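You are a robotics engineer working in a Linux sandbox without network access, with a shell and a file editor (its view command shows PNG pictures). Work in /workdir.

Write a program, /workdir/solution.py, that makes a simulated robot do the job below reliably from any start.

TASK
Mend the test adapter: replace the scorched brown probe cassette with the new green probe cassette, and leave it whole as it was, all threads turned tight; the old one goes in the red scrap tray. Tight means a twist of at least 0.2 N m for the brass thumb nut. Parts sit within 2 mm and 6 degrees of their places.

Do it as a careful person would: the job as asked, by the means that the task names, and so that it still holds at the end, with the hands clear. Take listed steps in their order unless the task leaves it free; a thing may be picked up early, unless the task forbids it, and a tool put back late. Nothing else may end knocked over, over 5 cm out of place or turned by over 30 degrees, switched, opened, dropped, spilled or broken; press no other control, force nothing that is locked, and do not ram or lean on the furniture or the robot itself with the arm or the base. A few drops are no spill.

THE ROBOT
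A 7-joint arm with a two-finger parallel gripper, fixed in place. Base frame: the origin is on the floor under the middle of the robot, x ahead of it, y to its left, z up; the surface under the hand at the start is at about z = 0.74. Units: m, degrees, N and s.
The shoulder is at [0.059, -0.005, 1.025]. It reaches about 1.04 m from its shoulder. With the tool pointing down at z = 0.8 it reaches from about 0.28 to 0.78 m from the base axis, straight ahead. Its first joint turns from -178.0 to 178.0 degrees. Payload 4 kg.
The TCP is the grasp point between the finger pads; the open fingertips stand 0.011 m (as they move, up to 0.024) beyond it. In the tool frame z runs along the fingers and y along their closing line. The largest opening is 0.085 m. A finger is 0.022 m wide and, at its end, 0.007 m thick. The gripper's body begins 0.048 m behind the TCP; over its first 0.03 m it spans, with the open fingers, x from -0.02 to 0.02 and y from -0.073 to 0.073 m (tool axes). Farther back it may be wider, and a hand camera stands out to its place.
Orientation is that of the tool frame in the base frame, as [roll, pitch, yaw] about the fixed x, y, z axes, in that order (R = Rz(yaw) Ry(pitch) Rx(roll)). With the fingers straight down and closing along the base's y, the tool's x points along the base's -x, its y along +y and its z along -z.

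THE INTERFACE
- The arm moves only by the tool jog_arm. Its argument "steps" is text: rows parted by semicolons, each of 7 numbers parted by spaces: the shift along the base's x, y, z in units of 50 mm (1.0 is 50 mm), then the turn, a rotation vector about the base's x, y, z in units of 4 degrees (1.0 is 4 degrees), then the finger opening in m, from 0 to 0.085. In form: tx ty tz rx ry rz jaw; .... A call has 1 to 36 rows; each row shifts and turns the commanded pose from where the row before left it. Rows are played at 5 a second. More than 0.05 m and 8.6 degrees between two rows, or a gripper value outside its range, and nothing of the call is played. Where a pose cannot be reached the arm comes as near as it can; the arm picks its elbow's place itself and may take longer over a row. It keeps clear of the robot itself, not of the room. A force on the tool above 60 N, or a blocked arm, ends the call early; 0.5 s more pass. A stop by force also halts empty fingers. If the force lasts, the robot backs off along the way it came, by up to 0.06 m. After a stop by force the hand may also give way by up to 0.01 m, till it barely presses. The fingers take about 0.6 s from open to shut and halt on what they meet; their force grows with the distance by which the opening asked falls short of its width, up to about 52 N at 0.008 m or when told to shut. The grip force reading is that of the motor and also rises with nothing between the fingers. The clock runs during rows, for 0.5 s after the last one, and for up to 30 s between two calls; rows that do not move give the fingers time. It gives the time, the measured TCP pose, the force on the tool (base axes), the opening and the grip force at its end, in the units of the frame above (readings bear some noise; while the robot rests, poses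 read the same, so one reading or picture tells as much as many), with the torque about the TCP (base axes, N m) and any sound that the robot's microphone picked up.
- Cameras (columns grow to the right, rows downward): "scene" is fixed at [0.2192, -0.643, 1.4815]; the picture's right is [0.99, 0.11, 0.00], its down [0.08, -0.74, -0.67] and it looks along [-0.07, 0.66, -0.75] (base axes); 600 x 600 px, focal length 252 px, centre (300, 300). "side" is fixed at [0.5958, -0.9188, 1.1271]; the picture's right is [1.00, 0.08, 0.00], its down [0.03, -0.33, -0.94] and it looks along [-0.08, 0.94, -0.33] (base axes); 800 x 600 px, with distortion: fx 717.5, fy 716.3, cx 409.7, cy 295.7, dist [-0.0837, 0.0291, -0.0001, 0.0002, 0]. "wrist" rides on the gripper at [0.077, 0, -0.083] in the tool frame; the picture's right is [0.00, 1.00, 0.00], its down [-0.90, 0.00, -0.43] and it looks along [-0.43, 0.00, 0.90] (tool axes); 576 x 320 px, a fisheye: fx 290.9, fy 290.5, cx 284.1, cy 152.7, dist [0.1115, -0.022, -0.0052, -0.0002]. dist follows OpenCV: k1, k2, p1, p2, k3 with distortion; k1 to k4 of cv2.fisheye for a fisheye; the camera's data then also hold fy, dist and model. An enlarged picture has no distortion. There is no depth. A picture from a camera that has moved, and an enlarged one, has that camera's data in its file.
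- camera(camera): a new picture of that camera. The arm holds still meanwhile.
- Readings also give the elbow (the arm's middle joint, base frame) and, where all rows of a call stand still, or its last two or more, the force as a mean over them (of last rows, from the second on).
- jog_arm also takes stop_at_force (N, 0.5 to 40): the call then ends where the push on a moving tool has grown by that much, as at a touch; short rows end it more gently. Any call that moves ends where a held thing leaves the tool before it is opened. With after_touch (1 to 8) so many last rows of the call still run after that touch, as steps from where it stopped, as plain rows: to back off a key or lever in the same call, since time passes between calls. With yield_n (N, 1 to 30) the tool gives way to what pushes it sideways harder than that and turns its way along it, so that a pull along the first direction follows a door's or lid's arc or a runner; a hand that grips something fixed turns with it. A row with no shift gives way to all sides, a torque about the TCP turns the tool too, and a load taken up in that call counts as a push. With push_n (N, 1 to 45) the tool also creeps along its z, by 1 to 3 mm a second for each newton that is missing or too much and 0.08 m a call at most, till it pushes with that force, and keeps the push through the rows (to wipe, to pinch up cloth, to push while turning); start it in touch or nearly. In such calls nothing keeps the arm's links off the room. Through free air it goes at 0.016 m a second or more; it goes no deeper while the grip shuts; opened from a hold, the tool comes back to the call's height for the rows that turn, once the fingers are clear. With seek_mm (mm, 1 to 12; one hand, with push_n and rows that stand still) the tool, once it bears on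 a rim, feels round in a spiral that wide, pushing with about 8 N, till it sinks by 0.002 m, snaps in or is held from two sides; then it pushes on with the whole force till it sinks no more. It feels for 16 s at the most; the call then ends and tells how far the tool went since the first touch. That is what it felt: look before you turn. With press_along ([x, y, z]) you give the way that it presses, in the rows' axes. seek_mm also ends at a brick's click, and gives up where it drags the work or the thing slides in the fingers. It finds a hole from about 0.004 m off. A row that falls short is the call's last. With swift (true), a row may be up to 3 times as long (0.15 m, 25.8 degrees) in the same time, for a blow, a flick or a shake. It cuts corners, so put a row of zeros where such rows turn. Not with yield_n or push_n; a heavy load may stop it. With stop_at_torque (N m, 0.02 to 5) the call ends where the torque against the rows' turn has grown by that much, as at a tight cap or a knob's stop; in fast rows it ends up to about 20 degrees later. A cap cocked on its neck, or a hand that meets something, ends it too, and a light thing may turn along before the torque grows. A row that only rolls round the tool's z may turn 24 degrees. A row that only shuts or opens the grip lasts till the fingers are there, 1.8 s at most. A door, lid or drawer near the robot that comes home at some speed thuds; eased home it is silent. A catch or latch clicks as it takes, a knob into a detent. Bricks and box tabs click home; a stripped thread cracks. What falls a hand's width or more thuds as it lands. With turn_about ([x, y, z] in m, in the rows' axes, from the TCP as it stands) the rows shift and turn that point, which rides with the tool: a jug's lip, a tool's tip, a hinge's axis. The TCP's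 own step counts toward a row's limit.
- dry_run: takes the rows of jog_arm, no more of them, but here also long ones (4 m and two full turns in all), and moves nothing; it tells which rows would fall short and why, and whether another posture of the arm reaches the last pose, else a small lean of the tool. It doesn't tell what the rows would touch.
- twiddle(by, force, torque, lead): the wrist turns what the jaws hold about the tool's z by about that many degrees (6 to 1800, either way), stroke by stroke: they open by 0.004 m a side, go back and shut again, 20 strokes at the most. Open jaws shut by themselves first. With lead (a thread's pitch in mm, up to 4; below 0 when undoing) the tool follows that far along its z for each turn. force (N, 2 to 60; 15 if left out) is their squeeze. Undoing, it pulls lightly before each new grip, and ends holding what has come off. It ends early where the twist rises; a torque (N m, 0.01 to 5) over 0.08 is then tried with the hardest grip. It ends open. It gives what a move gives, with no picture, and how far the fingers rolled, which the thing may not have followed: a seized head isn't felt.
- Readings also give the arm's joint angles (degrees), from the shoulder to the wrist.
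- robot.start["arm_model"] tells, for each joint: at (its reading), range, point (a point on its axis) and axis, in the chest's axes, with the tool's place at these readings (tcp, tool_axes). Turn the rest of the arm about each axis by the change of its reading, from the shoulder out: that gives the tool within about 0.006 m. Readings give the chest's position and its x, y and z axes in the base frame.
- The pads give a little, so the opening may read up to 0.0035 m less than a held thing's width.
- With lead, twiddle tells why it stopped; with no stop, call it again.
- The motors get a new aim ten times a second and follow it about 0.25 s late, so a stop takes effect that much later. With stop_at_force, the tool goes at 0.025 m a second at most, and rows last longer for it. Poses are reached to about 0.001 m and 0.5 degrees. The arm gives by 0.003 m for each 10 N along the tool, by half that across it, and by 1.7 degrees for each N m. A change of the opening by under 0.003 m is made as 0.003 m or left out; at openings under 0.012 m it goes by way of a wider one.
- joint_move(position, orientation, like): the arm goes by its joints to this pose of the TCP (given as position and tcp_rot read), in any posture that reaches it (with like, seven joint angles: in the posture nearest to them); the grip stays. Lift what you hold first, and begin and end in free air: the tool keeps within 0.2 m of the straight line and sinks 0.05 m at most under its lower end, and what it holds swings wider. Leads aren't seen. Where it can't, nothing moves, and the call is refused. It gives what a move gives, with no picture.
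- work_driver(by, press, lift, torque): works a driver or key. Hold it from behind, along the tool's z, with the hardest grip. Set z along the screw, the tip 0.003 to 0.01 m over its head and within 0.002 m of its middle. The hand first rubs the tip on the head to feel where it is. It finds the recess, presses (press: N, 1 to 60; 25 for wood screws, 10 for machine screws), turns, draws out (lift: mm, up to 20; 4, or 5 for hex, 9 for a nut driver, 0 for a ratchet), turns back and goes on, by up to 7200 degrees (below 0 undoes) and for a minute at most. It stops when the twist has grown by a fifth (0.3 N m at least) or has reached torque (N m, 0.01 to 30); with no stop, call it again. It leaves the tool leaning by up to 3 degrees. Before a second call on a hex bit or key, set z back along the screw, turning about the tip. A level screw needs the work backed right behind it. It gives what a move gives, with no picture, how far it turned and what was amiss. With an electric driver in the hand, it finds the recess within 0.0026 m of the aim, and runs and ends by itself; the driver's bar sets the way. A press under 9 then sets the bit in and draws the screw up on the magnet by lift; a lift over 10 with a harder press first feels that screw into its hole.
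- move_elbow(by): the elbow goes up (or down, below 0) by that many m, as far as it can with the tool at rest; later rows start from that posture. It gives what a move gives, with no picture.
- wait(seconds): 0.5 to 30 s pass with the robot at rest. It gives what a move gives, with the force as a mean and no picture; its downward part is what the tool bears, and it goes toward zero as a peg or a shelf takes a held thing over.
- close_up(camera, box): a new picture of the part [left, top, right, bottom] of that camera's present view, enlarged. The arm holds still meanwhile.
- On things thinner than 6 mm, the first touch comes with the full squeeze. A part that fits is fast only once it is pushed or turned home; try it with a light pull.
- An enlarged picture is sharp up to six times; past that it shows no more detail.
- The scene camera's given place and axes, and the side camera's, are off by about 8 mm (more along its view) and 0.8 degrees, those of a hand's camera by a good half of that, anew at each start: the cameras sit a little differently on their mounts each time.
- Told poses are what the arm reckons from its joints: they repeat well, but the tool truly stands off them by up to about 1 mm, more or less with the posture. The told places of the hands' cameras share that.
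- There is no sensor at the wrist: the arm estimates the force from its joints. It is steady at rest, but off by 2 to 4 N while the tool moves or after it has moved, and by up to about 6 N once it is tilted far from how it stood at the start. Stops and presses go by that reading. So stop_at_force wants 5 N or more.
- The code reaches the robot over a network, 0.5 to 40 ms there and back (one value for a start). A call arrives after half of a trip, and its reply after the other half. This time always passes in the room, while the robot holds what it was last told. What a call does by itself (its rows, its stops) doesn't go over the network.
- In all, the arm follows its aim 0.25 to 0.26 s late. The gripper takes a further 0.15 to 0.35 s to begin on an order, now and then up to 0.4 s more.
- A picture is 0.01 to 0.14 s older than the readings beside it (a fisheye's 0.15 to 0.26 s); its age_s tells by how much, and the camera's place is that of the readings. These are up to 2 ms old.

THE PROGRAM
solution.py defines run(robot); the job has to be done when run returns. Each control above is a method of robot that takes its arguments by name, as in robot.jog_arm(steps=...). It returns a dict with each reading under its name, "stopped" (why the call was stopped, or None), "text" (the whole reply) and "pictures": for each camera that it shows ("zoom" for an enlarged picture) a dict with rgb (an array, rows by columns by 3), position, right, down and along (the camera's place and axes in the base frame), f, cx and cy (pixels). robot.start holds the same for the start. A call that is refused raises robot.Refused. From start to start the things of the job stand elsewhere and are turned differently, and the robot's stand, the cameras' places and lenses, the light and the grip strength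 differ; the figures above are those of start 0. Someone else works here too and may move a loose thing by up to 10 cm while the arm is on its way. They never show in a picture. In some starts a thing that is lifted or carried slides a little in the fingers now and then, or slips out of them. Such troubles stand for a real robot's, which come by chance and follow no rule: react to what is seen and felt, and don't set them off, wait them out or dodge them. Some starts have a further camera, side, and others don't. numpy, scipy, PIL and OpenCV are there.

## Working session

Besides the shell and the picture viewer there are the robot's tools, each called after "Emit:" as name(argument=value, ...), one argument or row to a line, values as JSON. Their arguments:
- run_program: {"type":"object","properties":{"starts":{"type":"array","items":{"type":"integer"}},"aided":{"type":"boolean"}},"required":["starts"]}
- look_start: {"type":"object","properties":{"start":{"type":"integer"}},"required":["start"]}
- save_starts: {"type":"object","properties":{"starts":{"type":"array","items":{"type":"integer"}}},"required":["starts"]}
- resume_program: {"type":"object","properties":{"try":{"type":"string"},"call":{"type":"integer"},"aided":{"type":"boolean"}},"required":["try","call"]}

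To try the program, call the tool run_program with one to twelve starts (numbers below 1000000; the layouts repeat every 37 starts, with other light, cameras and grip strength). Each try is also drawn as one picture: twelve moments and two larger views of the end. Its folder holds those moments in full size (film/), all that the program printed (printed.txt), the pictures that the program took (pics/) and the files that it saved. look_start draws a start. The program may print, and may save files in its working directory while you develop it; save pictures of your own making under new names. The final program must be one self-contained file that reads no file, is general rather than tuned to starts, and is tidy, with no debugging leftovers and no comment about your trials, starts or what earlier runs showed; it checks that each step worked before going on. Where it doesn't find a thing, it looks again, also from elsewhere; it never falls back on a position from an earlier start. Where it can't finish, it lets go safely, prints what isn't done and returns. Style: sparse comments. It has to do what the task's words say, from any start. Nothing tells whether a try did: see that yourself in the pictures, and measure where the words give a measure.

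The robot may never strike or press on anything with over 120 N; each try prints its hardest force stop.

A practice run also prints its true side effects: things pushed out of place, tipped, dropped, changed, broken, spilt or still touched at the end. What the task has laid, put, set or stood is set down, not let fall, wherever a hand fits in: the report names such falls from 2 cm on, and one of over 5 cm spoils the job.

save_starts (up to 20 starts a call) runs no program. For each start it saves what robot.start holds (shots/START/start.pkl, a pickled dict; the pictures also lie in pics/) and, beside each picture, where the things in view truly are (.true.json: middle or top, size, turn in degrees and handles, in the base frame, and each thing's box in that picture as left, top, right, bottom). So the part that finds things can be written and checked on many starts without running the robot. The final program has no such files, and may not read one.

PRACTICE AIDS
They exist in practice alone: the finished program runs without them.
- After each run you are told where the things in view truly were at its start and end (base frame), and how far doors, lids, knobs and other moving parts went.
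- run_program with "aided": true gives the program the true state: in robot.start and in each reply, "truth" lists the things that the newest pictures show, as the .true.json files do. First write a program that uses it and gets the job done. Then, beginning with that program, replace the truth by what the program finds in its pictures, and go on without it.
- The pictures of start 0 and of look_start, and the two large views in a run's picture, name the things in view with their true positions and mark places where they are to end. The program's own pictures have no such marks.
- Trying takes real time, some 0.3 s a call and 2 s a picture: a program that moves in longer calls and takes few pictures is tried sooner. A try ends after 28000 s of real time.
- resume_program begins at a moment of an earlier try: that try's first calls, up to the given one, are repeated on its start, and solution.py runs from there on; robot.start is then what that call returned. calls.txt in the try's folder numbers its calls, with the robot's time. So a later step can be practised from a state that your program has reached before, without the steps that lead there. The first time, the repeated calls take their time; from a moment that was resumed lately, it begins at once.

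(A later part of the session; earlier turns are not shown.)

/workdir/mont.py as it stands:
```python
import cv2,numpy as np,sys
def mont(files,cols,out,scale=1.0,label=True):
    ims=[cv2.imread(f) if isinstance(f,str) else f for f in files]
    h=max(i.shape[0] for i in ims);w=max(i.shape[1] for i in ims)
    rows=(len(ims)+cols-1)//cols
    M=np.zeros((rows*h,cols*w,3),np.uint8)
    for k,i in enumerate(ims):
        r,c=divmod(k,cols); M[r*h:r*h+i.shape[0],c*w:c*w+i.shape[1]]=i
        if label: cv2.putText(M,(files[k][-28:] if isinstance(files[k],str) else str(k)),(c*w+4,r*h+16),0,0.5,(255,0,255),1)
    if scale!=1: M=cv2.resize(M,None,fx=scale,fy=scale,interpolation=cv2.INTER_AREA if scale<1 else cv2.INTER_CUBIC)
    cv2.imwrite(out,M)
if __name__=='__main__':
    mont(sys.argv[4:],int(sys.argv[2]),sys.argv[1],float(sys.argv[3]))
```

View /workdir/tmp/a.png

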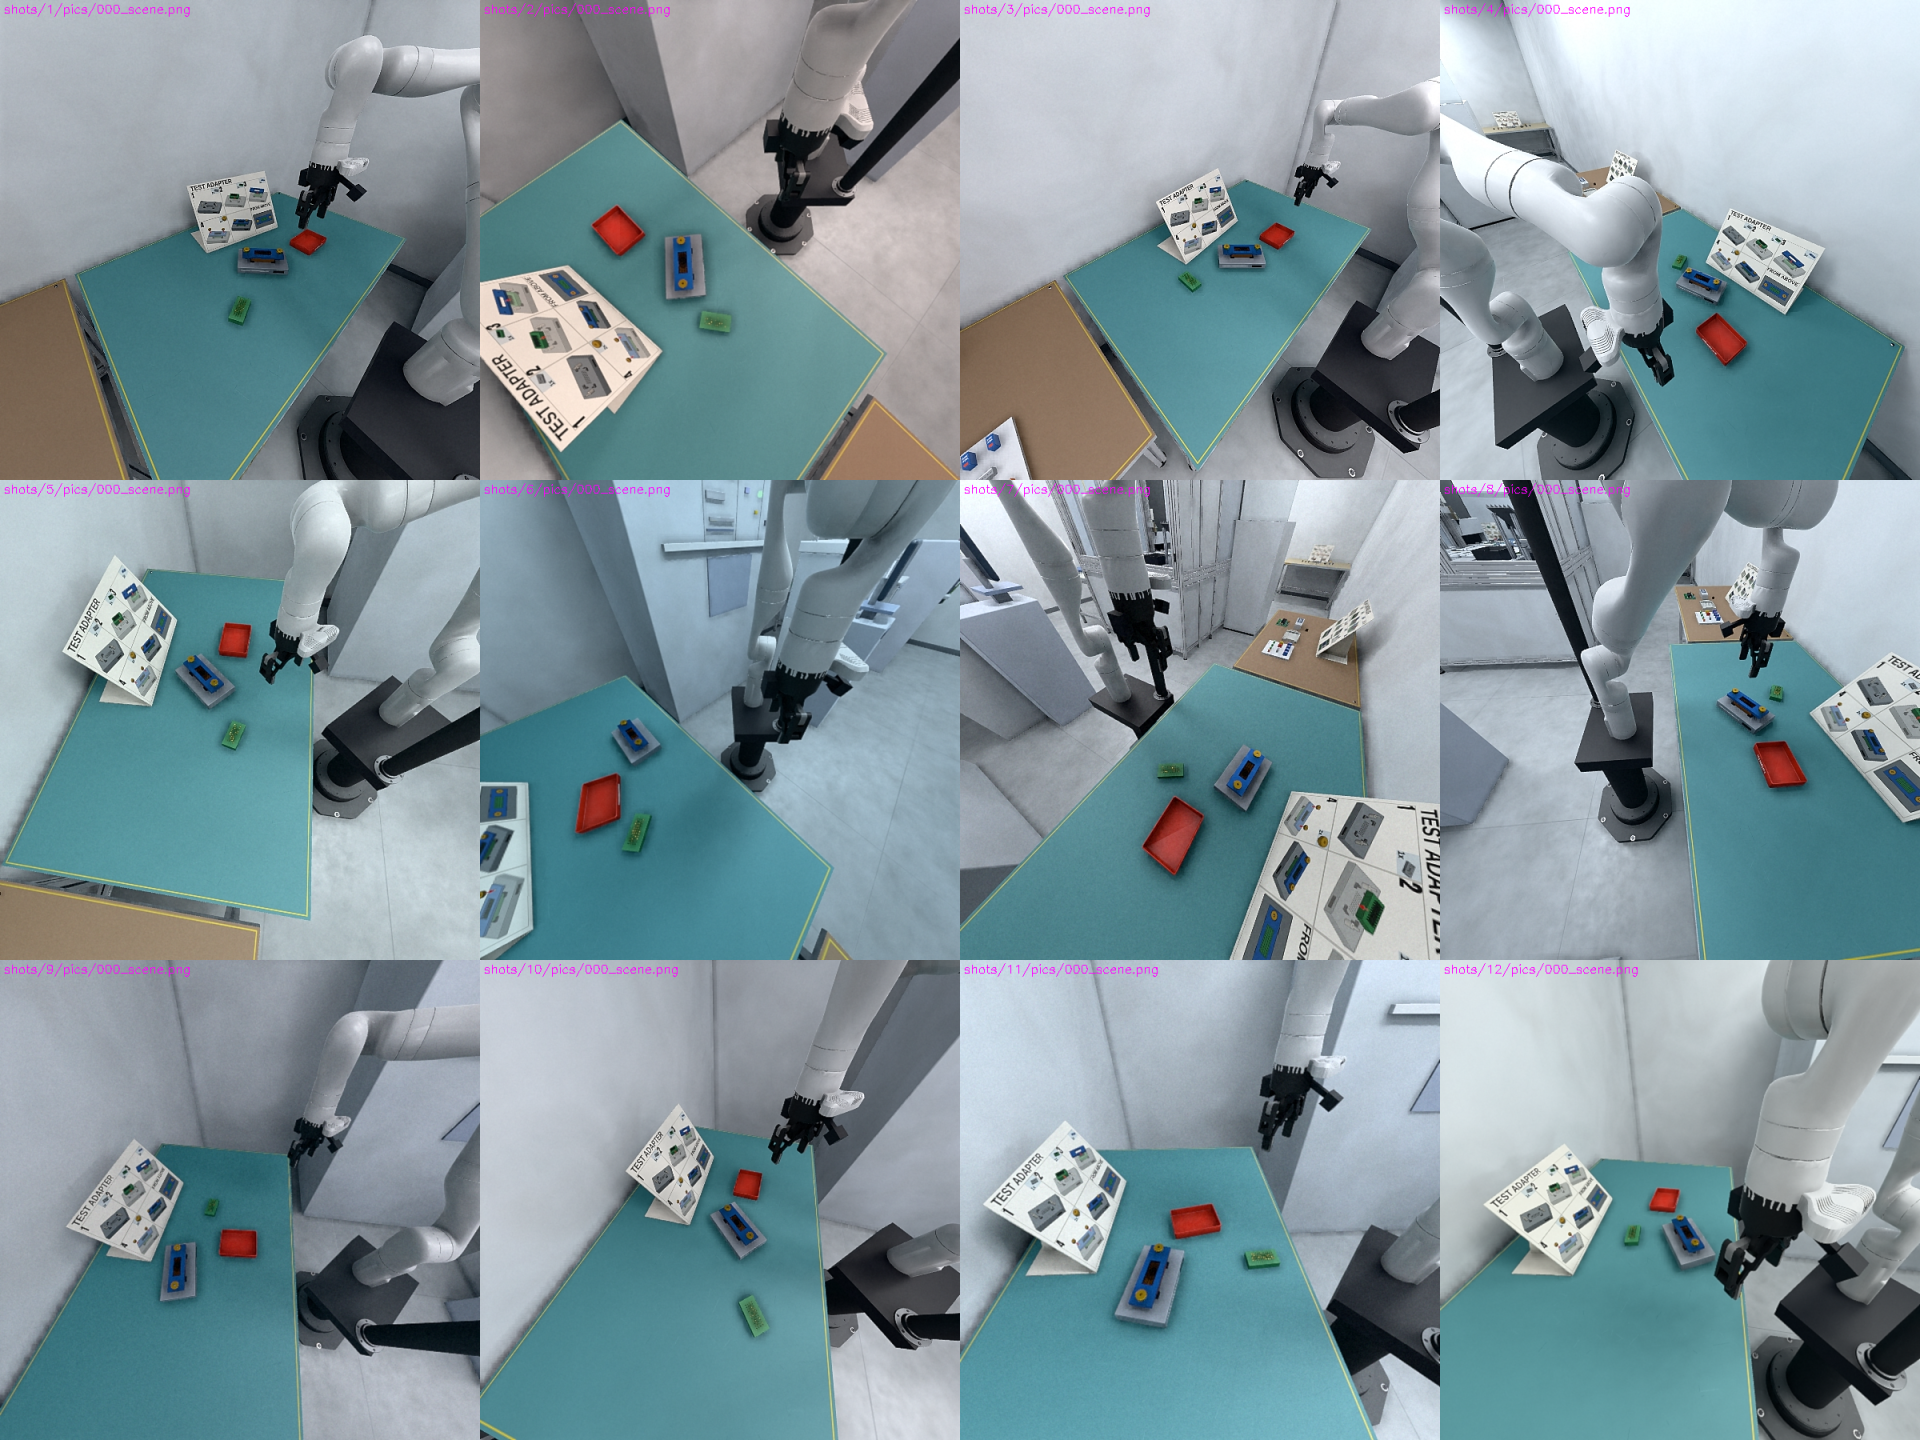

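View /workdir/tmp/b.png

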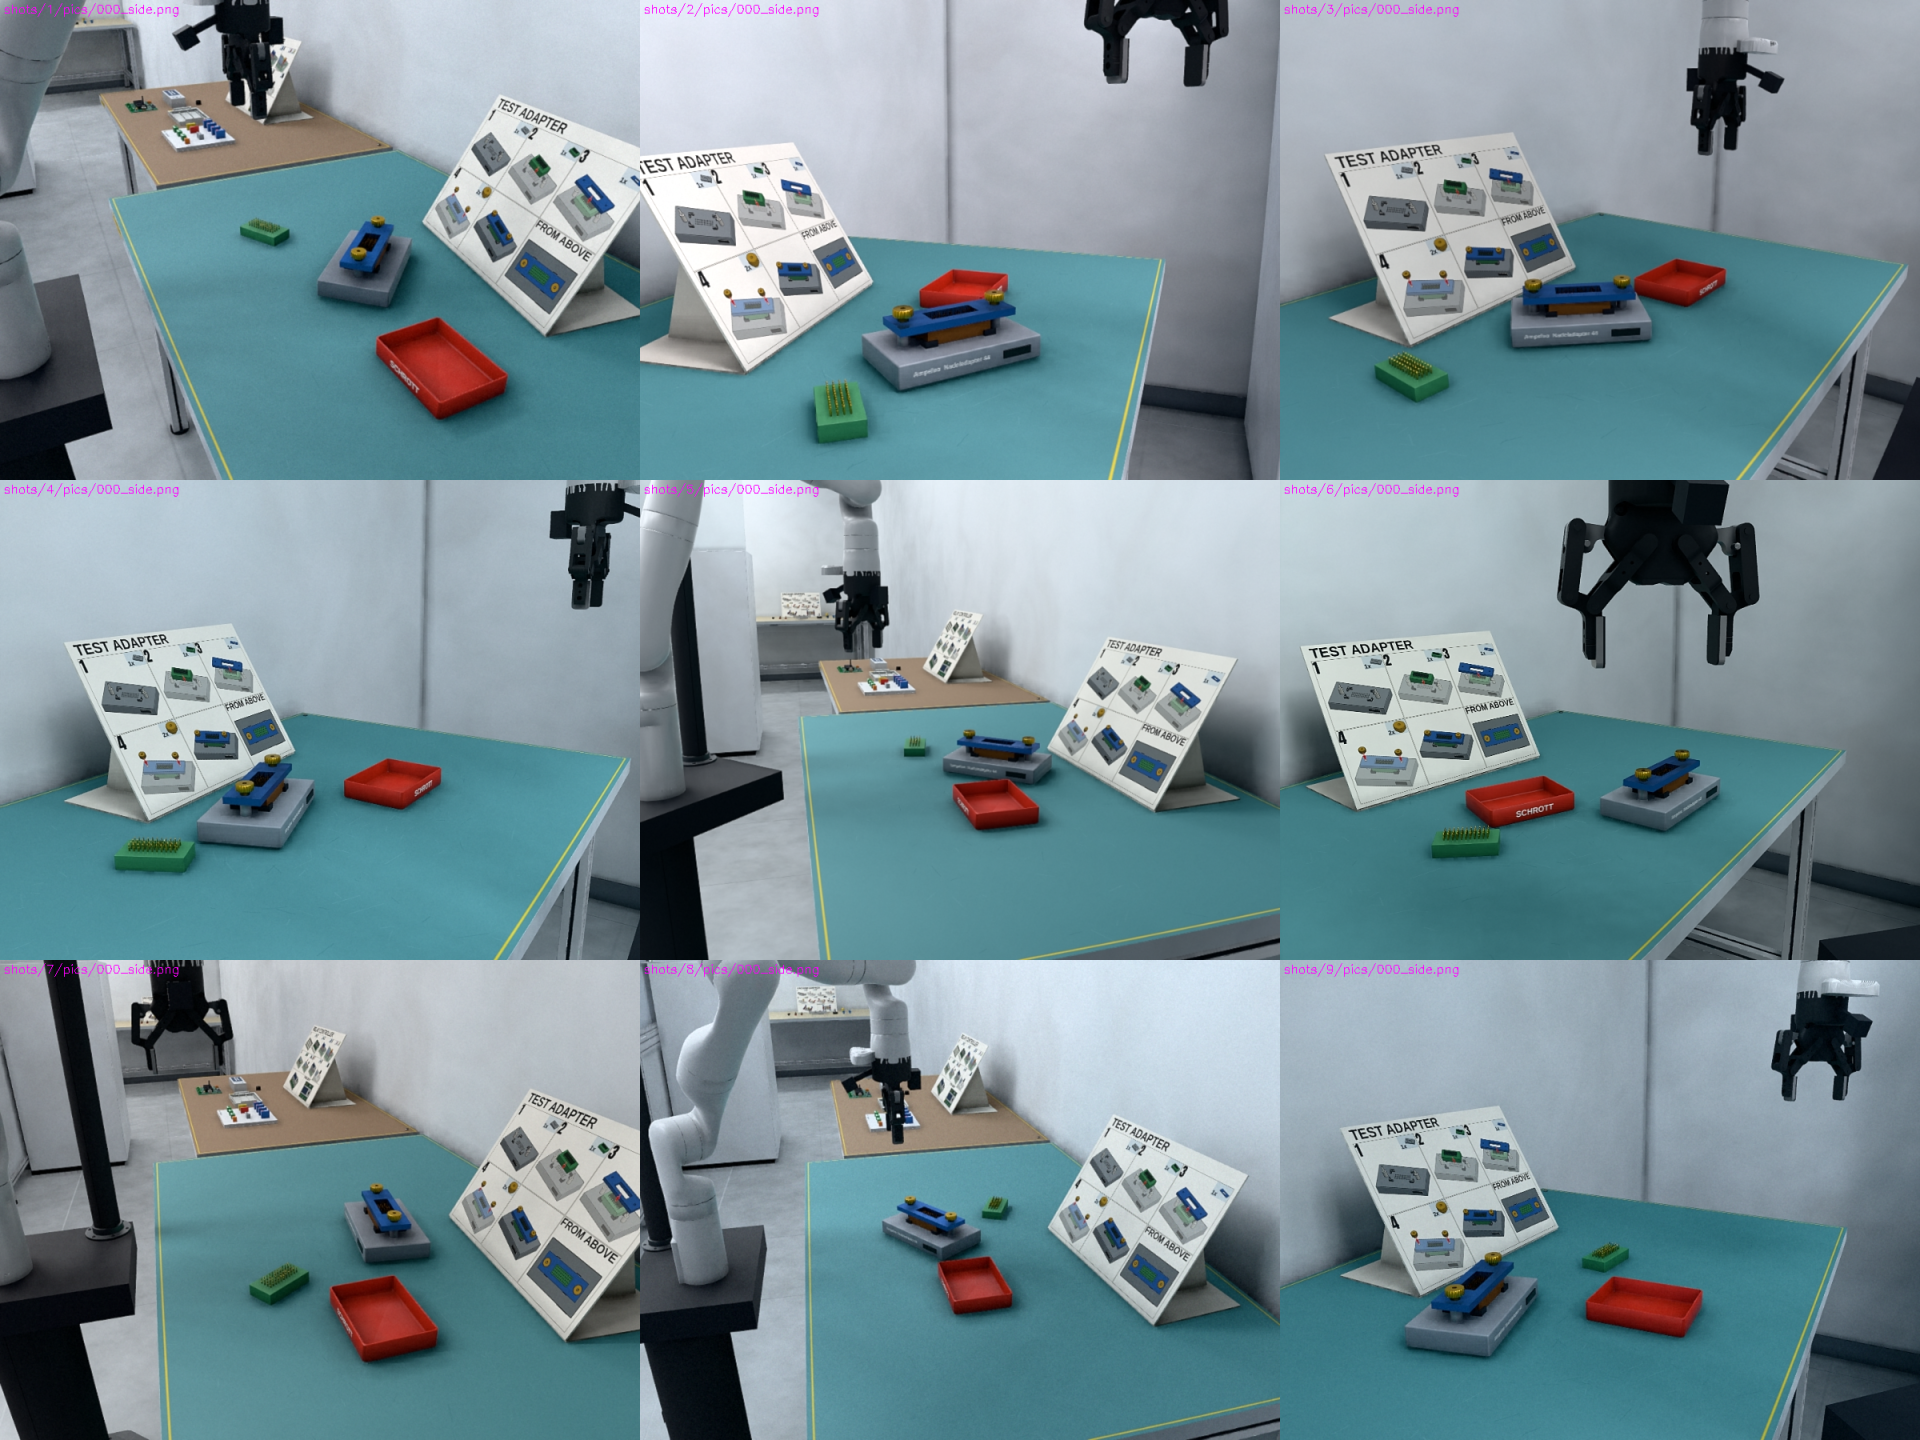

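View /workdir/tmp/c.png

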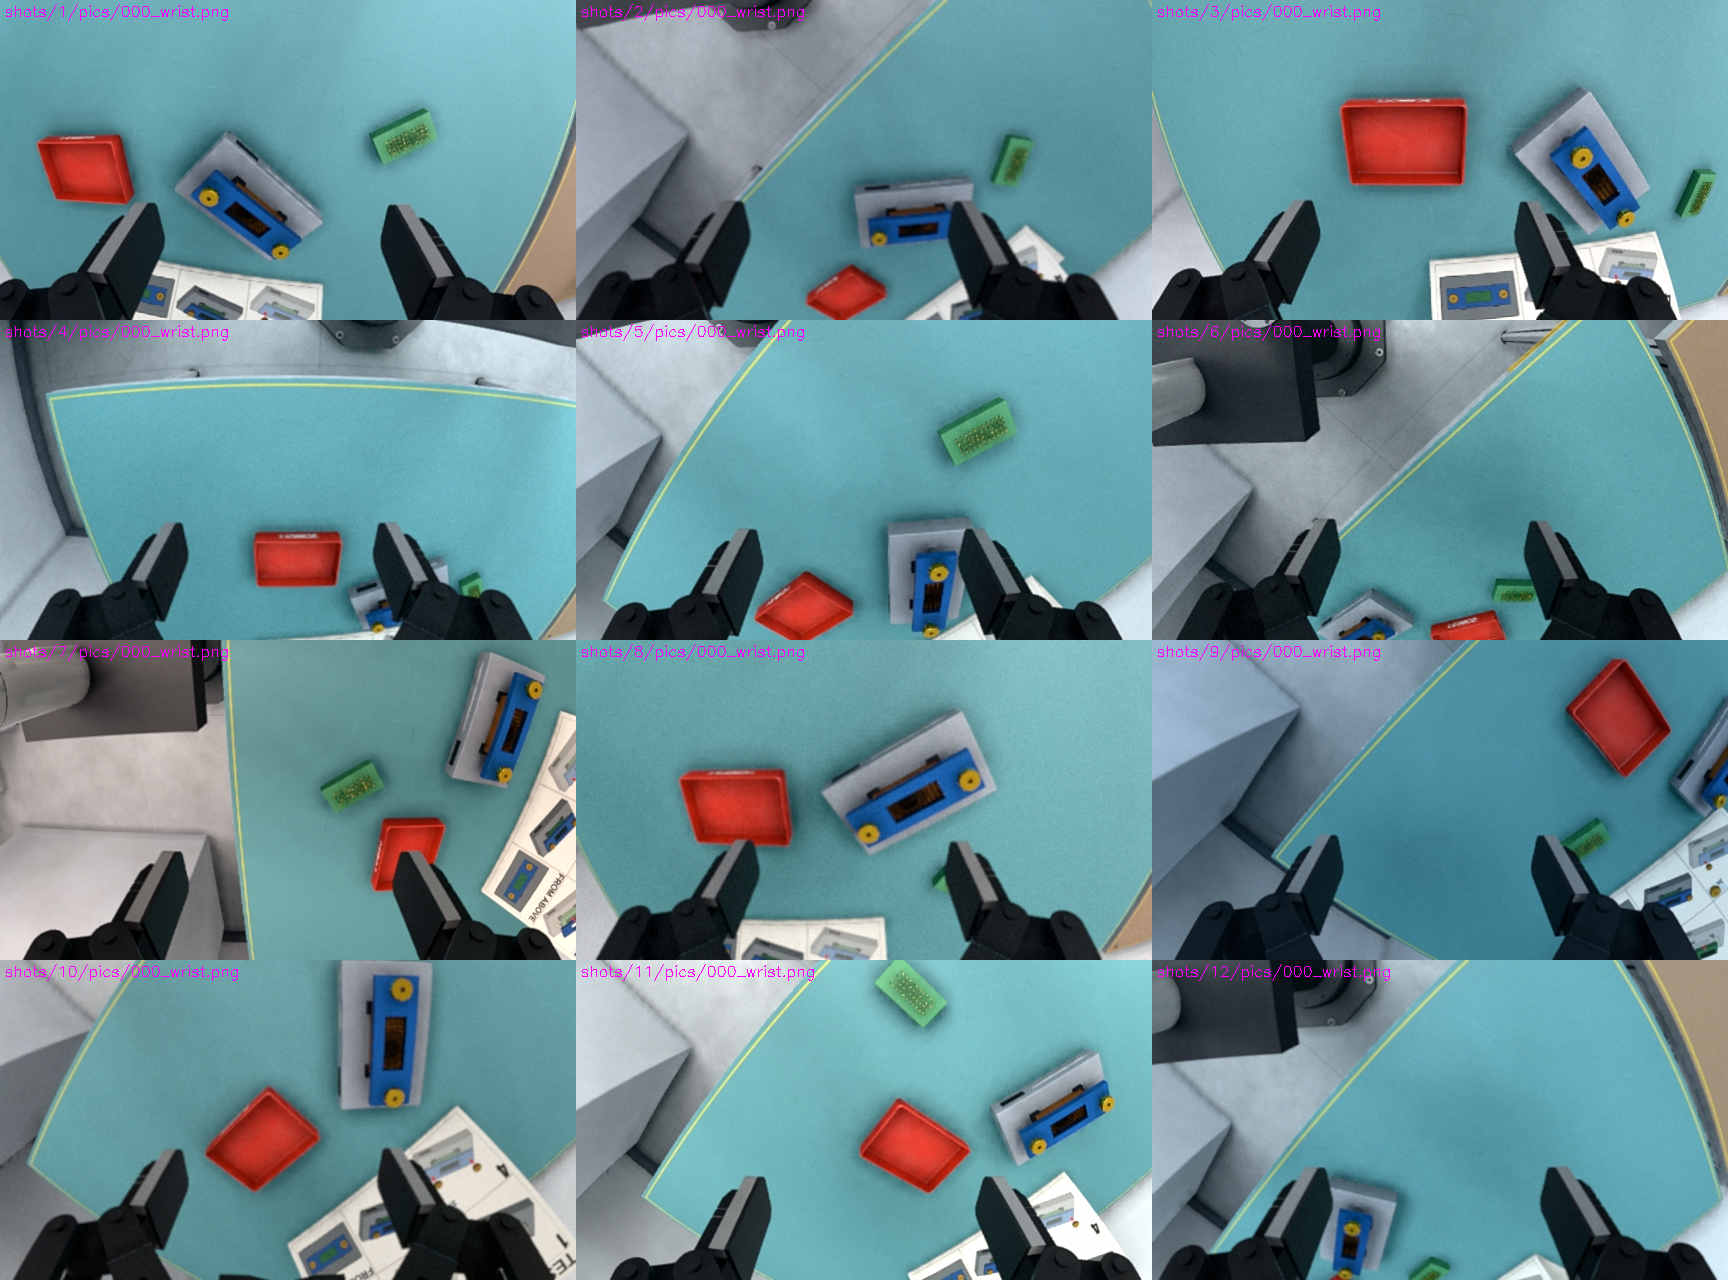

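```bash
cd /workdir; cat > solution.py <<'E'
import numpy as np, cv2
def run(robot):
    print(robot.start.keys())
    print(robot.start.get('truth'))
    for n,b in [('leaf',[0,160,300,470]),('l1',[30,230,130,330]),('l2',[110,220,210,320]),('l3',[170,190,270,290]),('l4',[90,330,200,440]),('l5',[200,280,300,380]),('ad',[270,340,510,500]),('ad2',[290,360,410,450]),('ad3',[390,350,510,440]),('gr',[200,460,300,560])]:
        r=robot.close_up(camera='side',box=b)
        print(r['text'])
        z=r['pictures']['zoom']
        print({k:(v if k!='rgb' else v.shape) for k,v in z.items()})
    r=robot.close_up(camera='wrist',box=[260,150,420,270])
    z=r['pictures']['zoom']
    print(r['text'])
    print({k:(v if k!='rgb' else v.shape) for k,v in z.items()})
    r=robot.camera(camera='wrist')
    print(r['text']); print(r.keys())
E
```

```text
(no output)
```

Emit:
run_program(
  starts=[2],
  aided=true,
)

```text
start 2: the program ran to its end; ended at 0 s after 12 calls; force stops 0; side effects: none; picture: runs/003_start2/film.png
truly, at the start (base frame, m): grey test adapter middle [0.518, 0.471, 0.778], turned -84.0 degrees; green probe cassette middle [0.42, 0.64, 0.755], turned 172.0 degrees; blue clamping frame middle [0.519, 0.471, 0.799], turned -84.0 degrees; brass thumb nut middle [0.512, 0.536, 0.812], turned -84.0 degrees; brass thumb nut middle [0.525, 0.405, 0.812], turned -84.0 degrees; scorched brown probe cassette middle [0.519, 0.471, 0.789], turned -84.0 degrees; red scrap tray top [0.753, 0.343, 0.744], turned -45.0 degrees
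truly, at the end (base frame, m): grey test adapter middle [0.518, 0.471, 0.778], turned -84.0 degrees; green probe cassette middle [0.42, 0.64, 0.755], turned 172.0 degrees; blue clamping frame middle [0.519, 0.471, 0.799], turned -84.0 degrees; brass thumb nut middle [0.512, 0.536, 0.812], turned -84.0 degrees; brass thumb nut middle [0.525, 0.405, 0.812], turned -84.0 degrees; scorched brown probe cassette middle [0.519, 0.471, 0.789], turned -84.0 degrees; red scrap tray top [0.753, 0.343, 0.744], turned -45.0 degrees
, cx and cy of its own
{'position': array([-0.1518,  0.7567,  1.0475]), 'right': array([-0.4172, -0.9088,  0.    ]), 'down': array([-0.1802,  0.0827, -0.9802]), 'along': array([ 0.8908, -0.409 , -0.1982]), 'f': 4463.8, 'cx': 1535.9, 'cy': 635.3, 'age_s': 0.042, 'rgb': (602, 800, 3)}
5.35 times; it has an f, cx and cy of its own
{'position': array([-0.1518,  0.7567,  1.0475]), 'right': array([-0.4172, -0.9088,  0.    ]), 'down': array([-0.1802,  0.0827, -0.9802]), 'along': array([ 0.8908, -0.409 , -0.1982]), 'f': 4015.0, 'cx': 1834.3, 'cy': -185.1, 'age_s': 0.028, 'rgb': (602, 800, 3)}
5.96 times; it has an f, cx and cy of its own
{'position': array([-0.1518,  0.7567,  1.0475]), 'right': array([-0.4172, -0.9088,  0.    ]), 'down': array([-0.1802,  0.0827, -0.9802]), 'along': array([ 0.8908, -0.409 , -0.1982]), 'f': 4475.0, 'cx': 1357.0, 'cy': 94.1, 'age_s': 0.015, 'rgb': (602, 800, 3)}
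3.30 times; it has an f, cx and cy of its own
{'position': array([-0.1518,  0.7567,  1.0475]), 'right': array([-0.4172, -0.9088,  0.    ]), 'down': array([-0.1802,  0.0827, -0.9802]), 'along': array([ 0.8908, -0.409 , -0.1982]), 'f': 2481.9, 'cx': 466.0, 'cy': -113.9, 'age_s': 0.045, 'rgb': (602, 800, 3)}
6.61 times; it has an f, cx and cy of its own
{'position': array([-0.1518,  0.7567,  1.0475]), 'right': array([-0.4172, -0.9088,  0.    ]), 'down': array([-0.1802,  0.0827, -0.9802]), 'along': array([ 0.8908, -0.409 , -0.1982]), 'f': 4964.3, 'cx': 796.9, 'cy': -426.3, 'age_s': 0.042, 'rgb': (602, 800, 3)}
6.63 times; it has an f, cx and cy of its own
{'position': array([-0.1518,  0.7567,  1.0475]), 'right': array([-0.4172, -0.9088,  0.    ]), 'down': array([-0.1802,  0.0827, -0.9802]), 'along': array([ 0.8908, -0.409 , -0.1982]), 'f': 4978.3, 'cx': 131.3, 'cy': -361.0, 'age_s': 0.039, 'rgb': (602, 800, 3)}
5.81 times; it has an f, cx and cy of its own
{'position': array([-0.1518,  0.7567,  1.0475]), 'right': array([-0.4172, -0.9088,  0.    ]), 'down': array([-0.1802,  0.0827, -0.9802]), 'along': array([ 0.8908, -0.409 , -0.1982]), 'f': 4361.1, 'cx': 1339.6, 'cy': -961.8, 'age_s': 0.035, 'rgb': (602, 800, 3)}
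3.30 times; it has an f, cx and cy of its own
{'position': array([0.2004, 0.3652, 1.1726]), 'right': array([-0.0012,  1.    ,  0.0015]), 'down': array([9.025e-01, 5.000e-04, 4.307e-01]), 'along': array([ 0.4307,  0.0019, -0.9025]), 'f': 961.4, 'cx': 82.7, 'cy': 79.5, 'age_s': 0.212, 'rgb': (576, 576, 3)}
taken
dict_keys(['stopped', 'text', 'taken', 'truth', 'pictures'])
```

```bash
cd /workdir; ls -R runs/003_start2; head -c 2500 runs/003_start2/printed.txt; cat runs/003_start2/calls.txt; python3 mont.py tmp/a.png 2 1 $(ls runs/003_start2/pics/*zoom*.png | head -6);  python3 mont.py tmp/b.png 2 1 $(ls runs/003_start2/pics/*zoom*.png | tail -5)
```

```text
runs/003_start2:
calls.txt
film
film.png
pics
printed.txt
solution.py

runs/003_start2/film:
00_0s.png
01_0s.png
02_0s.png
03_0s.png
04_0s.png
05_0s.png
06_0s.png
07_0s.png
08_0s.png
09_0s.png
10_0s.png
11_0s.png

runs/003_start2/pics:
000_scene.json
000_scene.png
000_side.json
000_side.png
000_wrist.json
000_wrist.png
001_zoom.json
001_zoom.png
002_zoom.json
002_zoom.png
003_zoom.json
003_zoom.png
004_zoom.json
004_zoom.png
005_zoom.json
005_zoom.png
006_zoom.json
006_zoom.png
007_zoom.json
007_zoom.png
008_zoom.json
008_zoom.png
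009_zoom.json
009_zoom.png
010_zoom.json
010_zoom.png
011_zoom.json
011_zoom.png
012_wrist.json
012_wrist.png
dict_keys(['stopped', 'text', 'time', 'position', 'tcp_rot', 'force', 'torque', 'gripper_width', 'finger_force', 'joint angles', 'elbow', 'chest position', 'chest axes', 'truth', 'pictures', 'arm_model'])
[{'name': 'grey test adapter', 'centre': [0.518, 0.471, 0.778], 'size': [0.2, 0.122, 0.075], 'yaw': -84.0, 'tilt': 0, 'foot_top_z': [0.74, 0.815]}, {'name': 'green probe cassette', 'centre': [0.42, 0.64, 0.755], 'size': [0.09, 0.048, 0.031], 'yaw': 172.0, 'tilt': 0, 'foot_top_z': [0.74, 0.771]}, {'name': 'blue clamping frame', 'centre': [0.519, 0.471, 0.799], 'size': [0.164, 0.054, 0.01], 'yaw': -84.0, 'tilt': 0, 'foot_top_z': [0.794, 0.804]}, {'name': 'brass thumb nut', 'centre': [0.512, 0.536, 0.812], 'size': [0.025, 0.025, 0.016], 'yaw': -84.0, 'tilt': 0, 'foot_top_z': [0.804, 0.82]}, {'name': 'brass thumb nut', 'centre': [0.525, 0.405, 0.812], 'size': [0.025, 0.025, 0.016], 'yaw': -84.0, 'tilt': 0, 'foot_top_z': [0.804, 0.82]}, {'name': 'scorched brown probe cassette', 'centre': [0.519, 0.471, 0.789], 'size': [0.09, 0.048, 0.031], 'yaw': -84.0, 'tilt': 0, 'foot_top_z': [0.774, 0.805]}, {'name': 'red scrap tray', 'top': [0.753, 0.343, 0.744], 'size': [0.14, 0.1], 'yaw': -45.0}]
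1.89 times; it has an f, cx and cy of its own
{'position': array([-0.1518,  0.7567,  1.0475]), 'right': array([-0.4172, -0.9088,  0.    ]), 'down': array([-0.1802,  0.0827, -0.9802]), 'along': array([ 0.8908, -0.409 , -0.1982]), 'f': 1416.1, 'cx': 801.8, 'cy': 262.9, 'age_s': 0.018, 'rgb': (602, 800, 3)}
5.88 times; it has an f, cx and cy of its own
{'position': array([-0.1518,  0.7567,  1.0475]), 'right': array([-0.4172, -0.9088,  0.    ]), 'down': array([-0.1802,  0.0827, -0.9802]), 'along': array([ 0.8908, -0.409 , -0.1982]), 'f': 4415.5, 'cx': 2372.2, 'cy': 394.9, 'age_s': 0.015, 'rgb': (602, 800, 3)}
5.92 times; it has an f, cx and cy of its own
{'position': array([-0.1518,  0.7567,  1.0475]), 'right': array([-0.4172, -0.9088,  0.    ]), 'down': array([-0.1802,  0.0827, -0.9802]), 'along': array([ 0.8908, -0.409 , -0.1982]), 'f': 4448.8, 'cx': 1895.3, 'cy': 455.4, 'age_s': 0.045, 'rgb': (602, 800, 3)}
5.94 times; it has an f, cx and cy of its own
{'position': array([-0.1518,  0.7567,  1.0475]), 'right': array([-0.4172, -0.9088,  0.    ]), 'down': array([-0.1802,  0.0827, -0.9802]), 'along': array([ 0.8908, -0.409 , -0.1982]), 'f': 4463.8, 'cx': 1535.9, 'cy': 635.3, 'age_s': 0.042, 'rgb': (602, 800, 3)}
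5.35 times; it has an f, cx and cy of its own
{'position': array([-0.1511 0.1 s close_up
2 0.1 s close_up
3 0.1 s close_up
4 0.1 s close_up
5 0.2 s close_up
6 0.2 s close_up
7 0.2 s close_up
8 0.2 s close_up
9 0.3 s close_up
10 0.3 s close_up
11 0.3 s close_up
12 0.3 s camera
```

View /workdir/tmp/a.png

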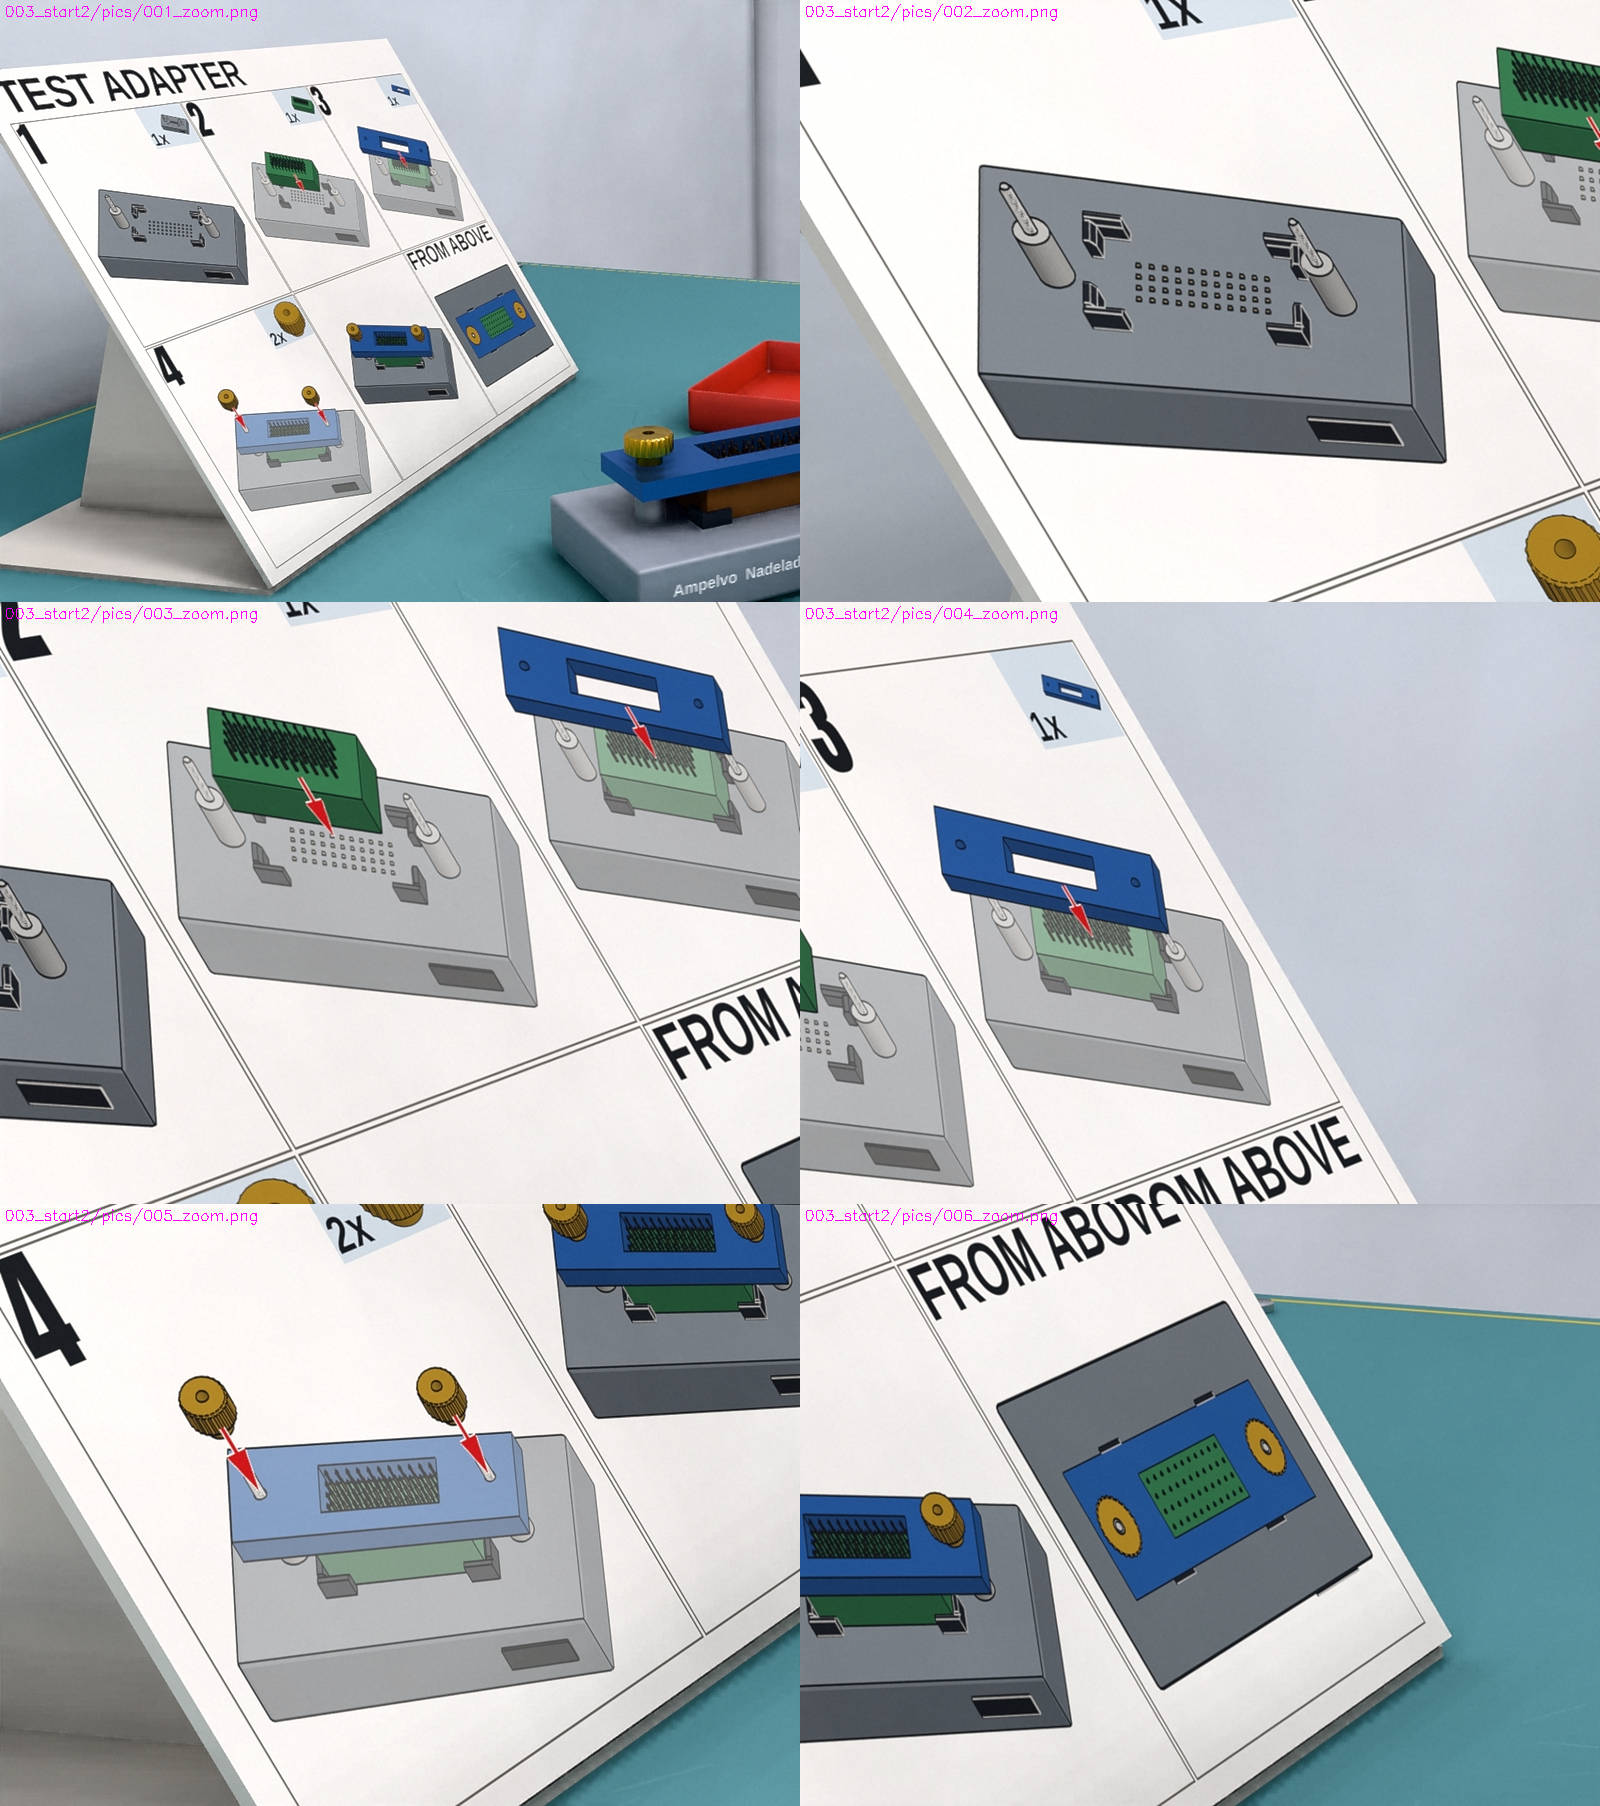

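View /workdir/tmp/b.png

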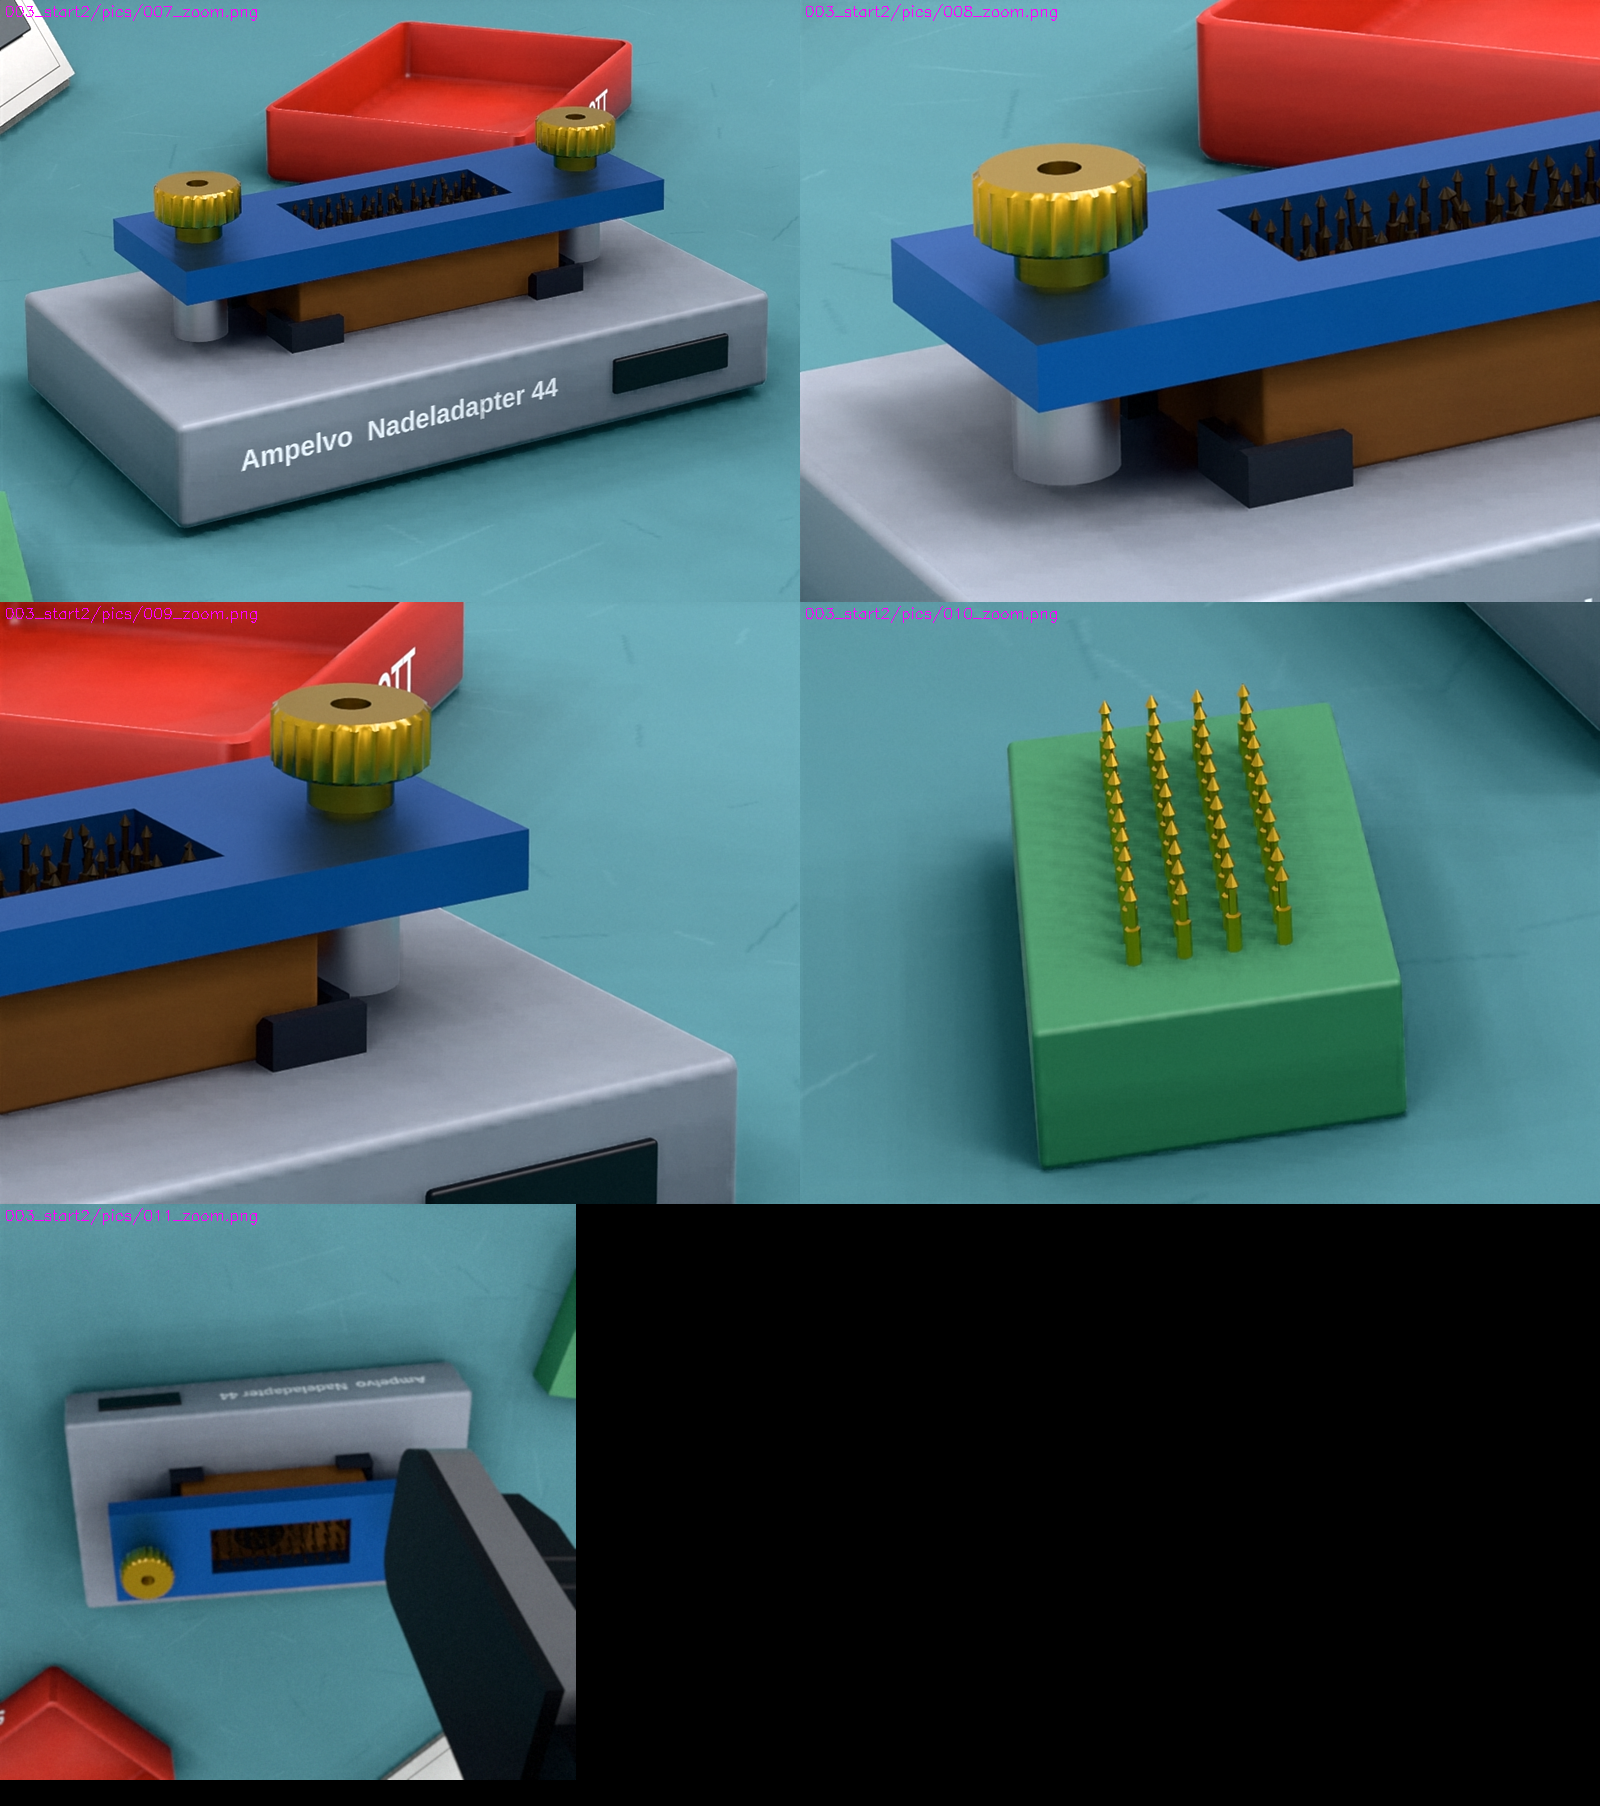

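```bash
cd /workdir; cat > solution.py <<'E'
import numpy as np, cv2, pickle
from scipy.spatial.transform import Rotation as Rot
def down(yaw): return Rot.from_euler('xyz',[180,0,yaw],degrees=True).as_matrix()
class Arm:
    def __init__(s,robot):
        s.r=robot; s.take(robot.start); s.jaw=0.085
    def take(s,r):
        s.last=r; s.p=np.array(r['position']); s.R=Rot.from_euler('xyz',r['tcp_rot'],degrees=True).as_matrix(); s.q=r['joint angles']
        return r
    def go(s,p,R=None,jaw=None,v=0.03,w=8,**kw):
        R=s.R if R is None else R
        if jaw is not None: s.jaw=jaw
        d=np.array(p)-s.p; rv=Rot.from_matrix(R@s.R.T).as_rotvec(degrees=True)
        n=int(max(1,np.ceil(np.linalg.norm(d)/v),np.ceil(np.linalg.norm(rv)/w)))
        row=' '.join('%.5f'%x for x in [*(d/n/0.05),*(rv/n/4),s.jaw])
        r=s.take(s.r.jog_arm(steps='; '.join([row]*n),**kw))
        print('go',np.round(p,4),'->',r['position'],r['tcp_rot'],r['force'],r['gripper_width'],r['joint angles'],r['stopped'],list(r.get('pictures',{})))
        return r
def run(robot):
    a=Arm(robot)
    T={}
    for t in robot.start['truth']: T.setdefault(t['name'],[]).append(t)
    fr=T['blue clamping frame'][0]; c=np.array(fr['centre']); y=fr['yaw']
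    shots=[]
    def snap(tag,box=None):
        r=robot.camera(camera='wrist'); shots.append((tag,a.last['position'],a.last['tcp_rot'],r['pictures']['wrist']))
        r=robot.close_up(camera='wrist',box=box or [124,0,444,320]); shots.append((tag+'z',a.last['position'],a.last['tcp_rot'],r['pictures']['zoom']))
    r=a.go([c[0],c[1],0.95],down(y+180)); print(r['text'])
    for yaw in [y+180,y+90,y,y-70]:
        R=down(yaw)
        a.go(np.array([c[0],c[1],0.90])-R[:,0]*0.02,R); snap('a')
    n=np.array(T['brass thumb nut'][0]['centre'])
    a.go([n[0],n[1],0.87],down(0),jaw=0.045); snap('n')
    a.go([n[0],n[1],0.831],v=0.01); snap('n2')
    robot.camera(camera='side')
    for k in range(4):
        r=a.take(robot.twiddle(by=-1080,force=15,torque=1.0,lead=-1.0)); print(r['text']); print(r.keys())
        snap('t')
        if r['gripper_width']<0.027: break
    robot.camera(camera='side')
    pickle.dump(shots,open('shots.pkl','wb'))
E
```

```text
(no output)
```

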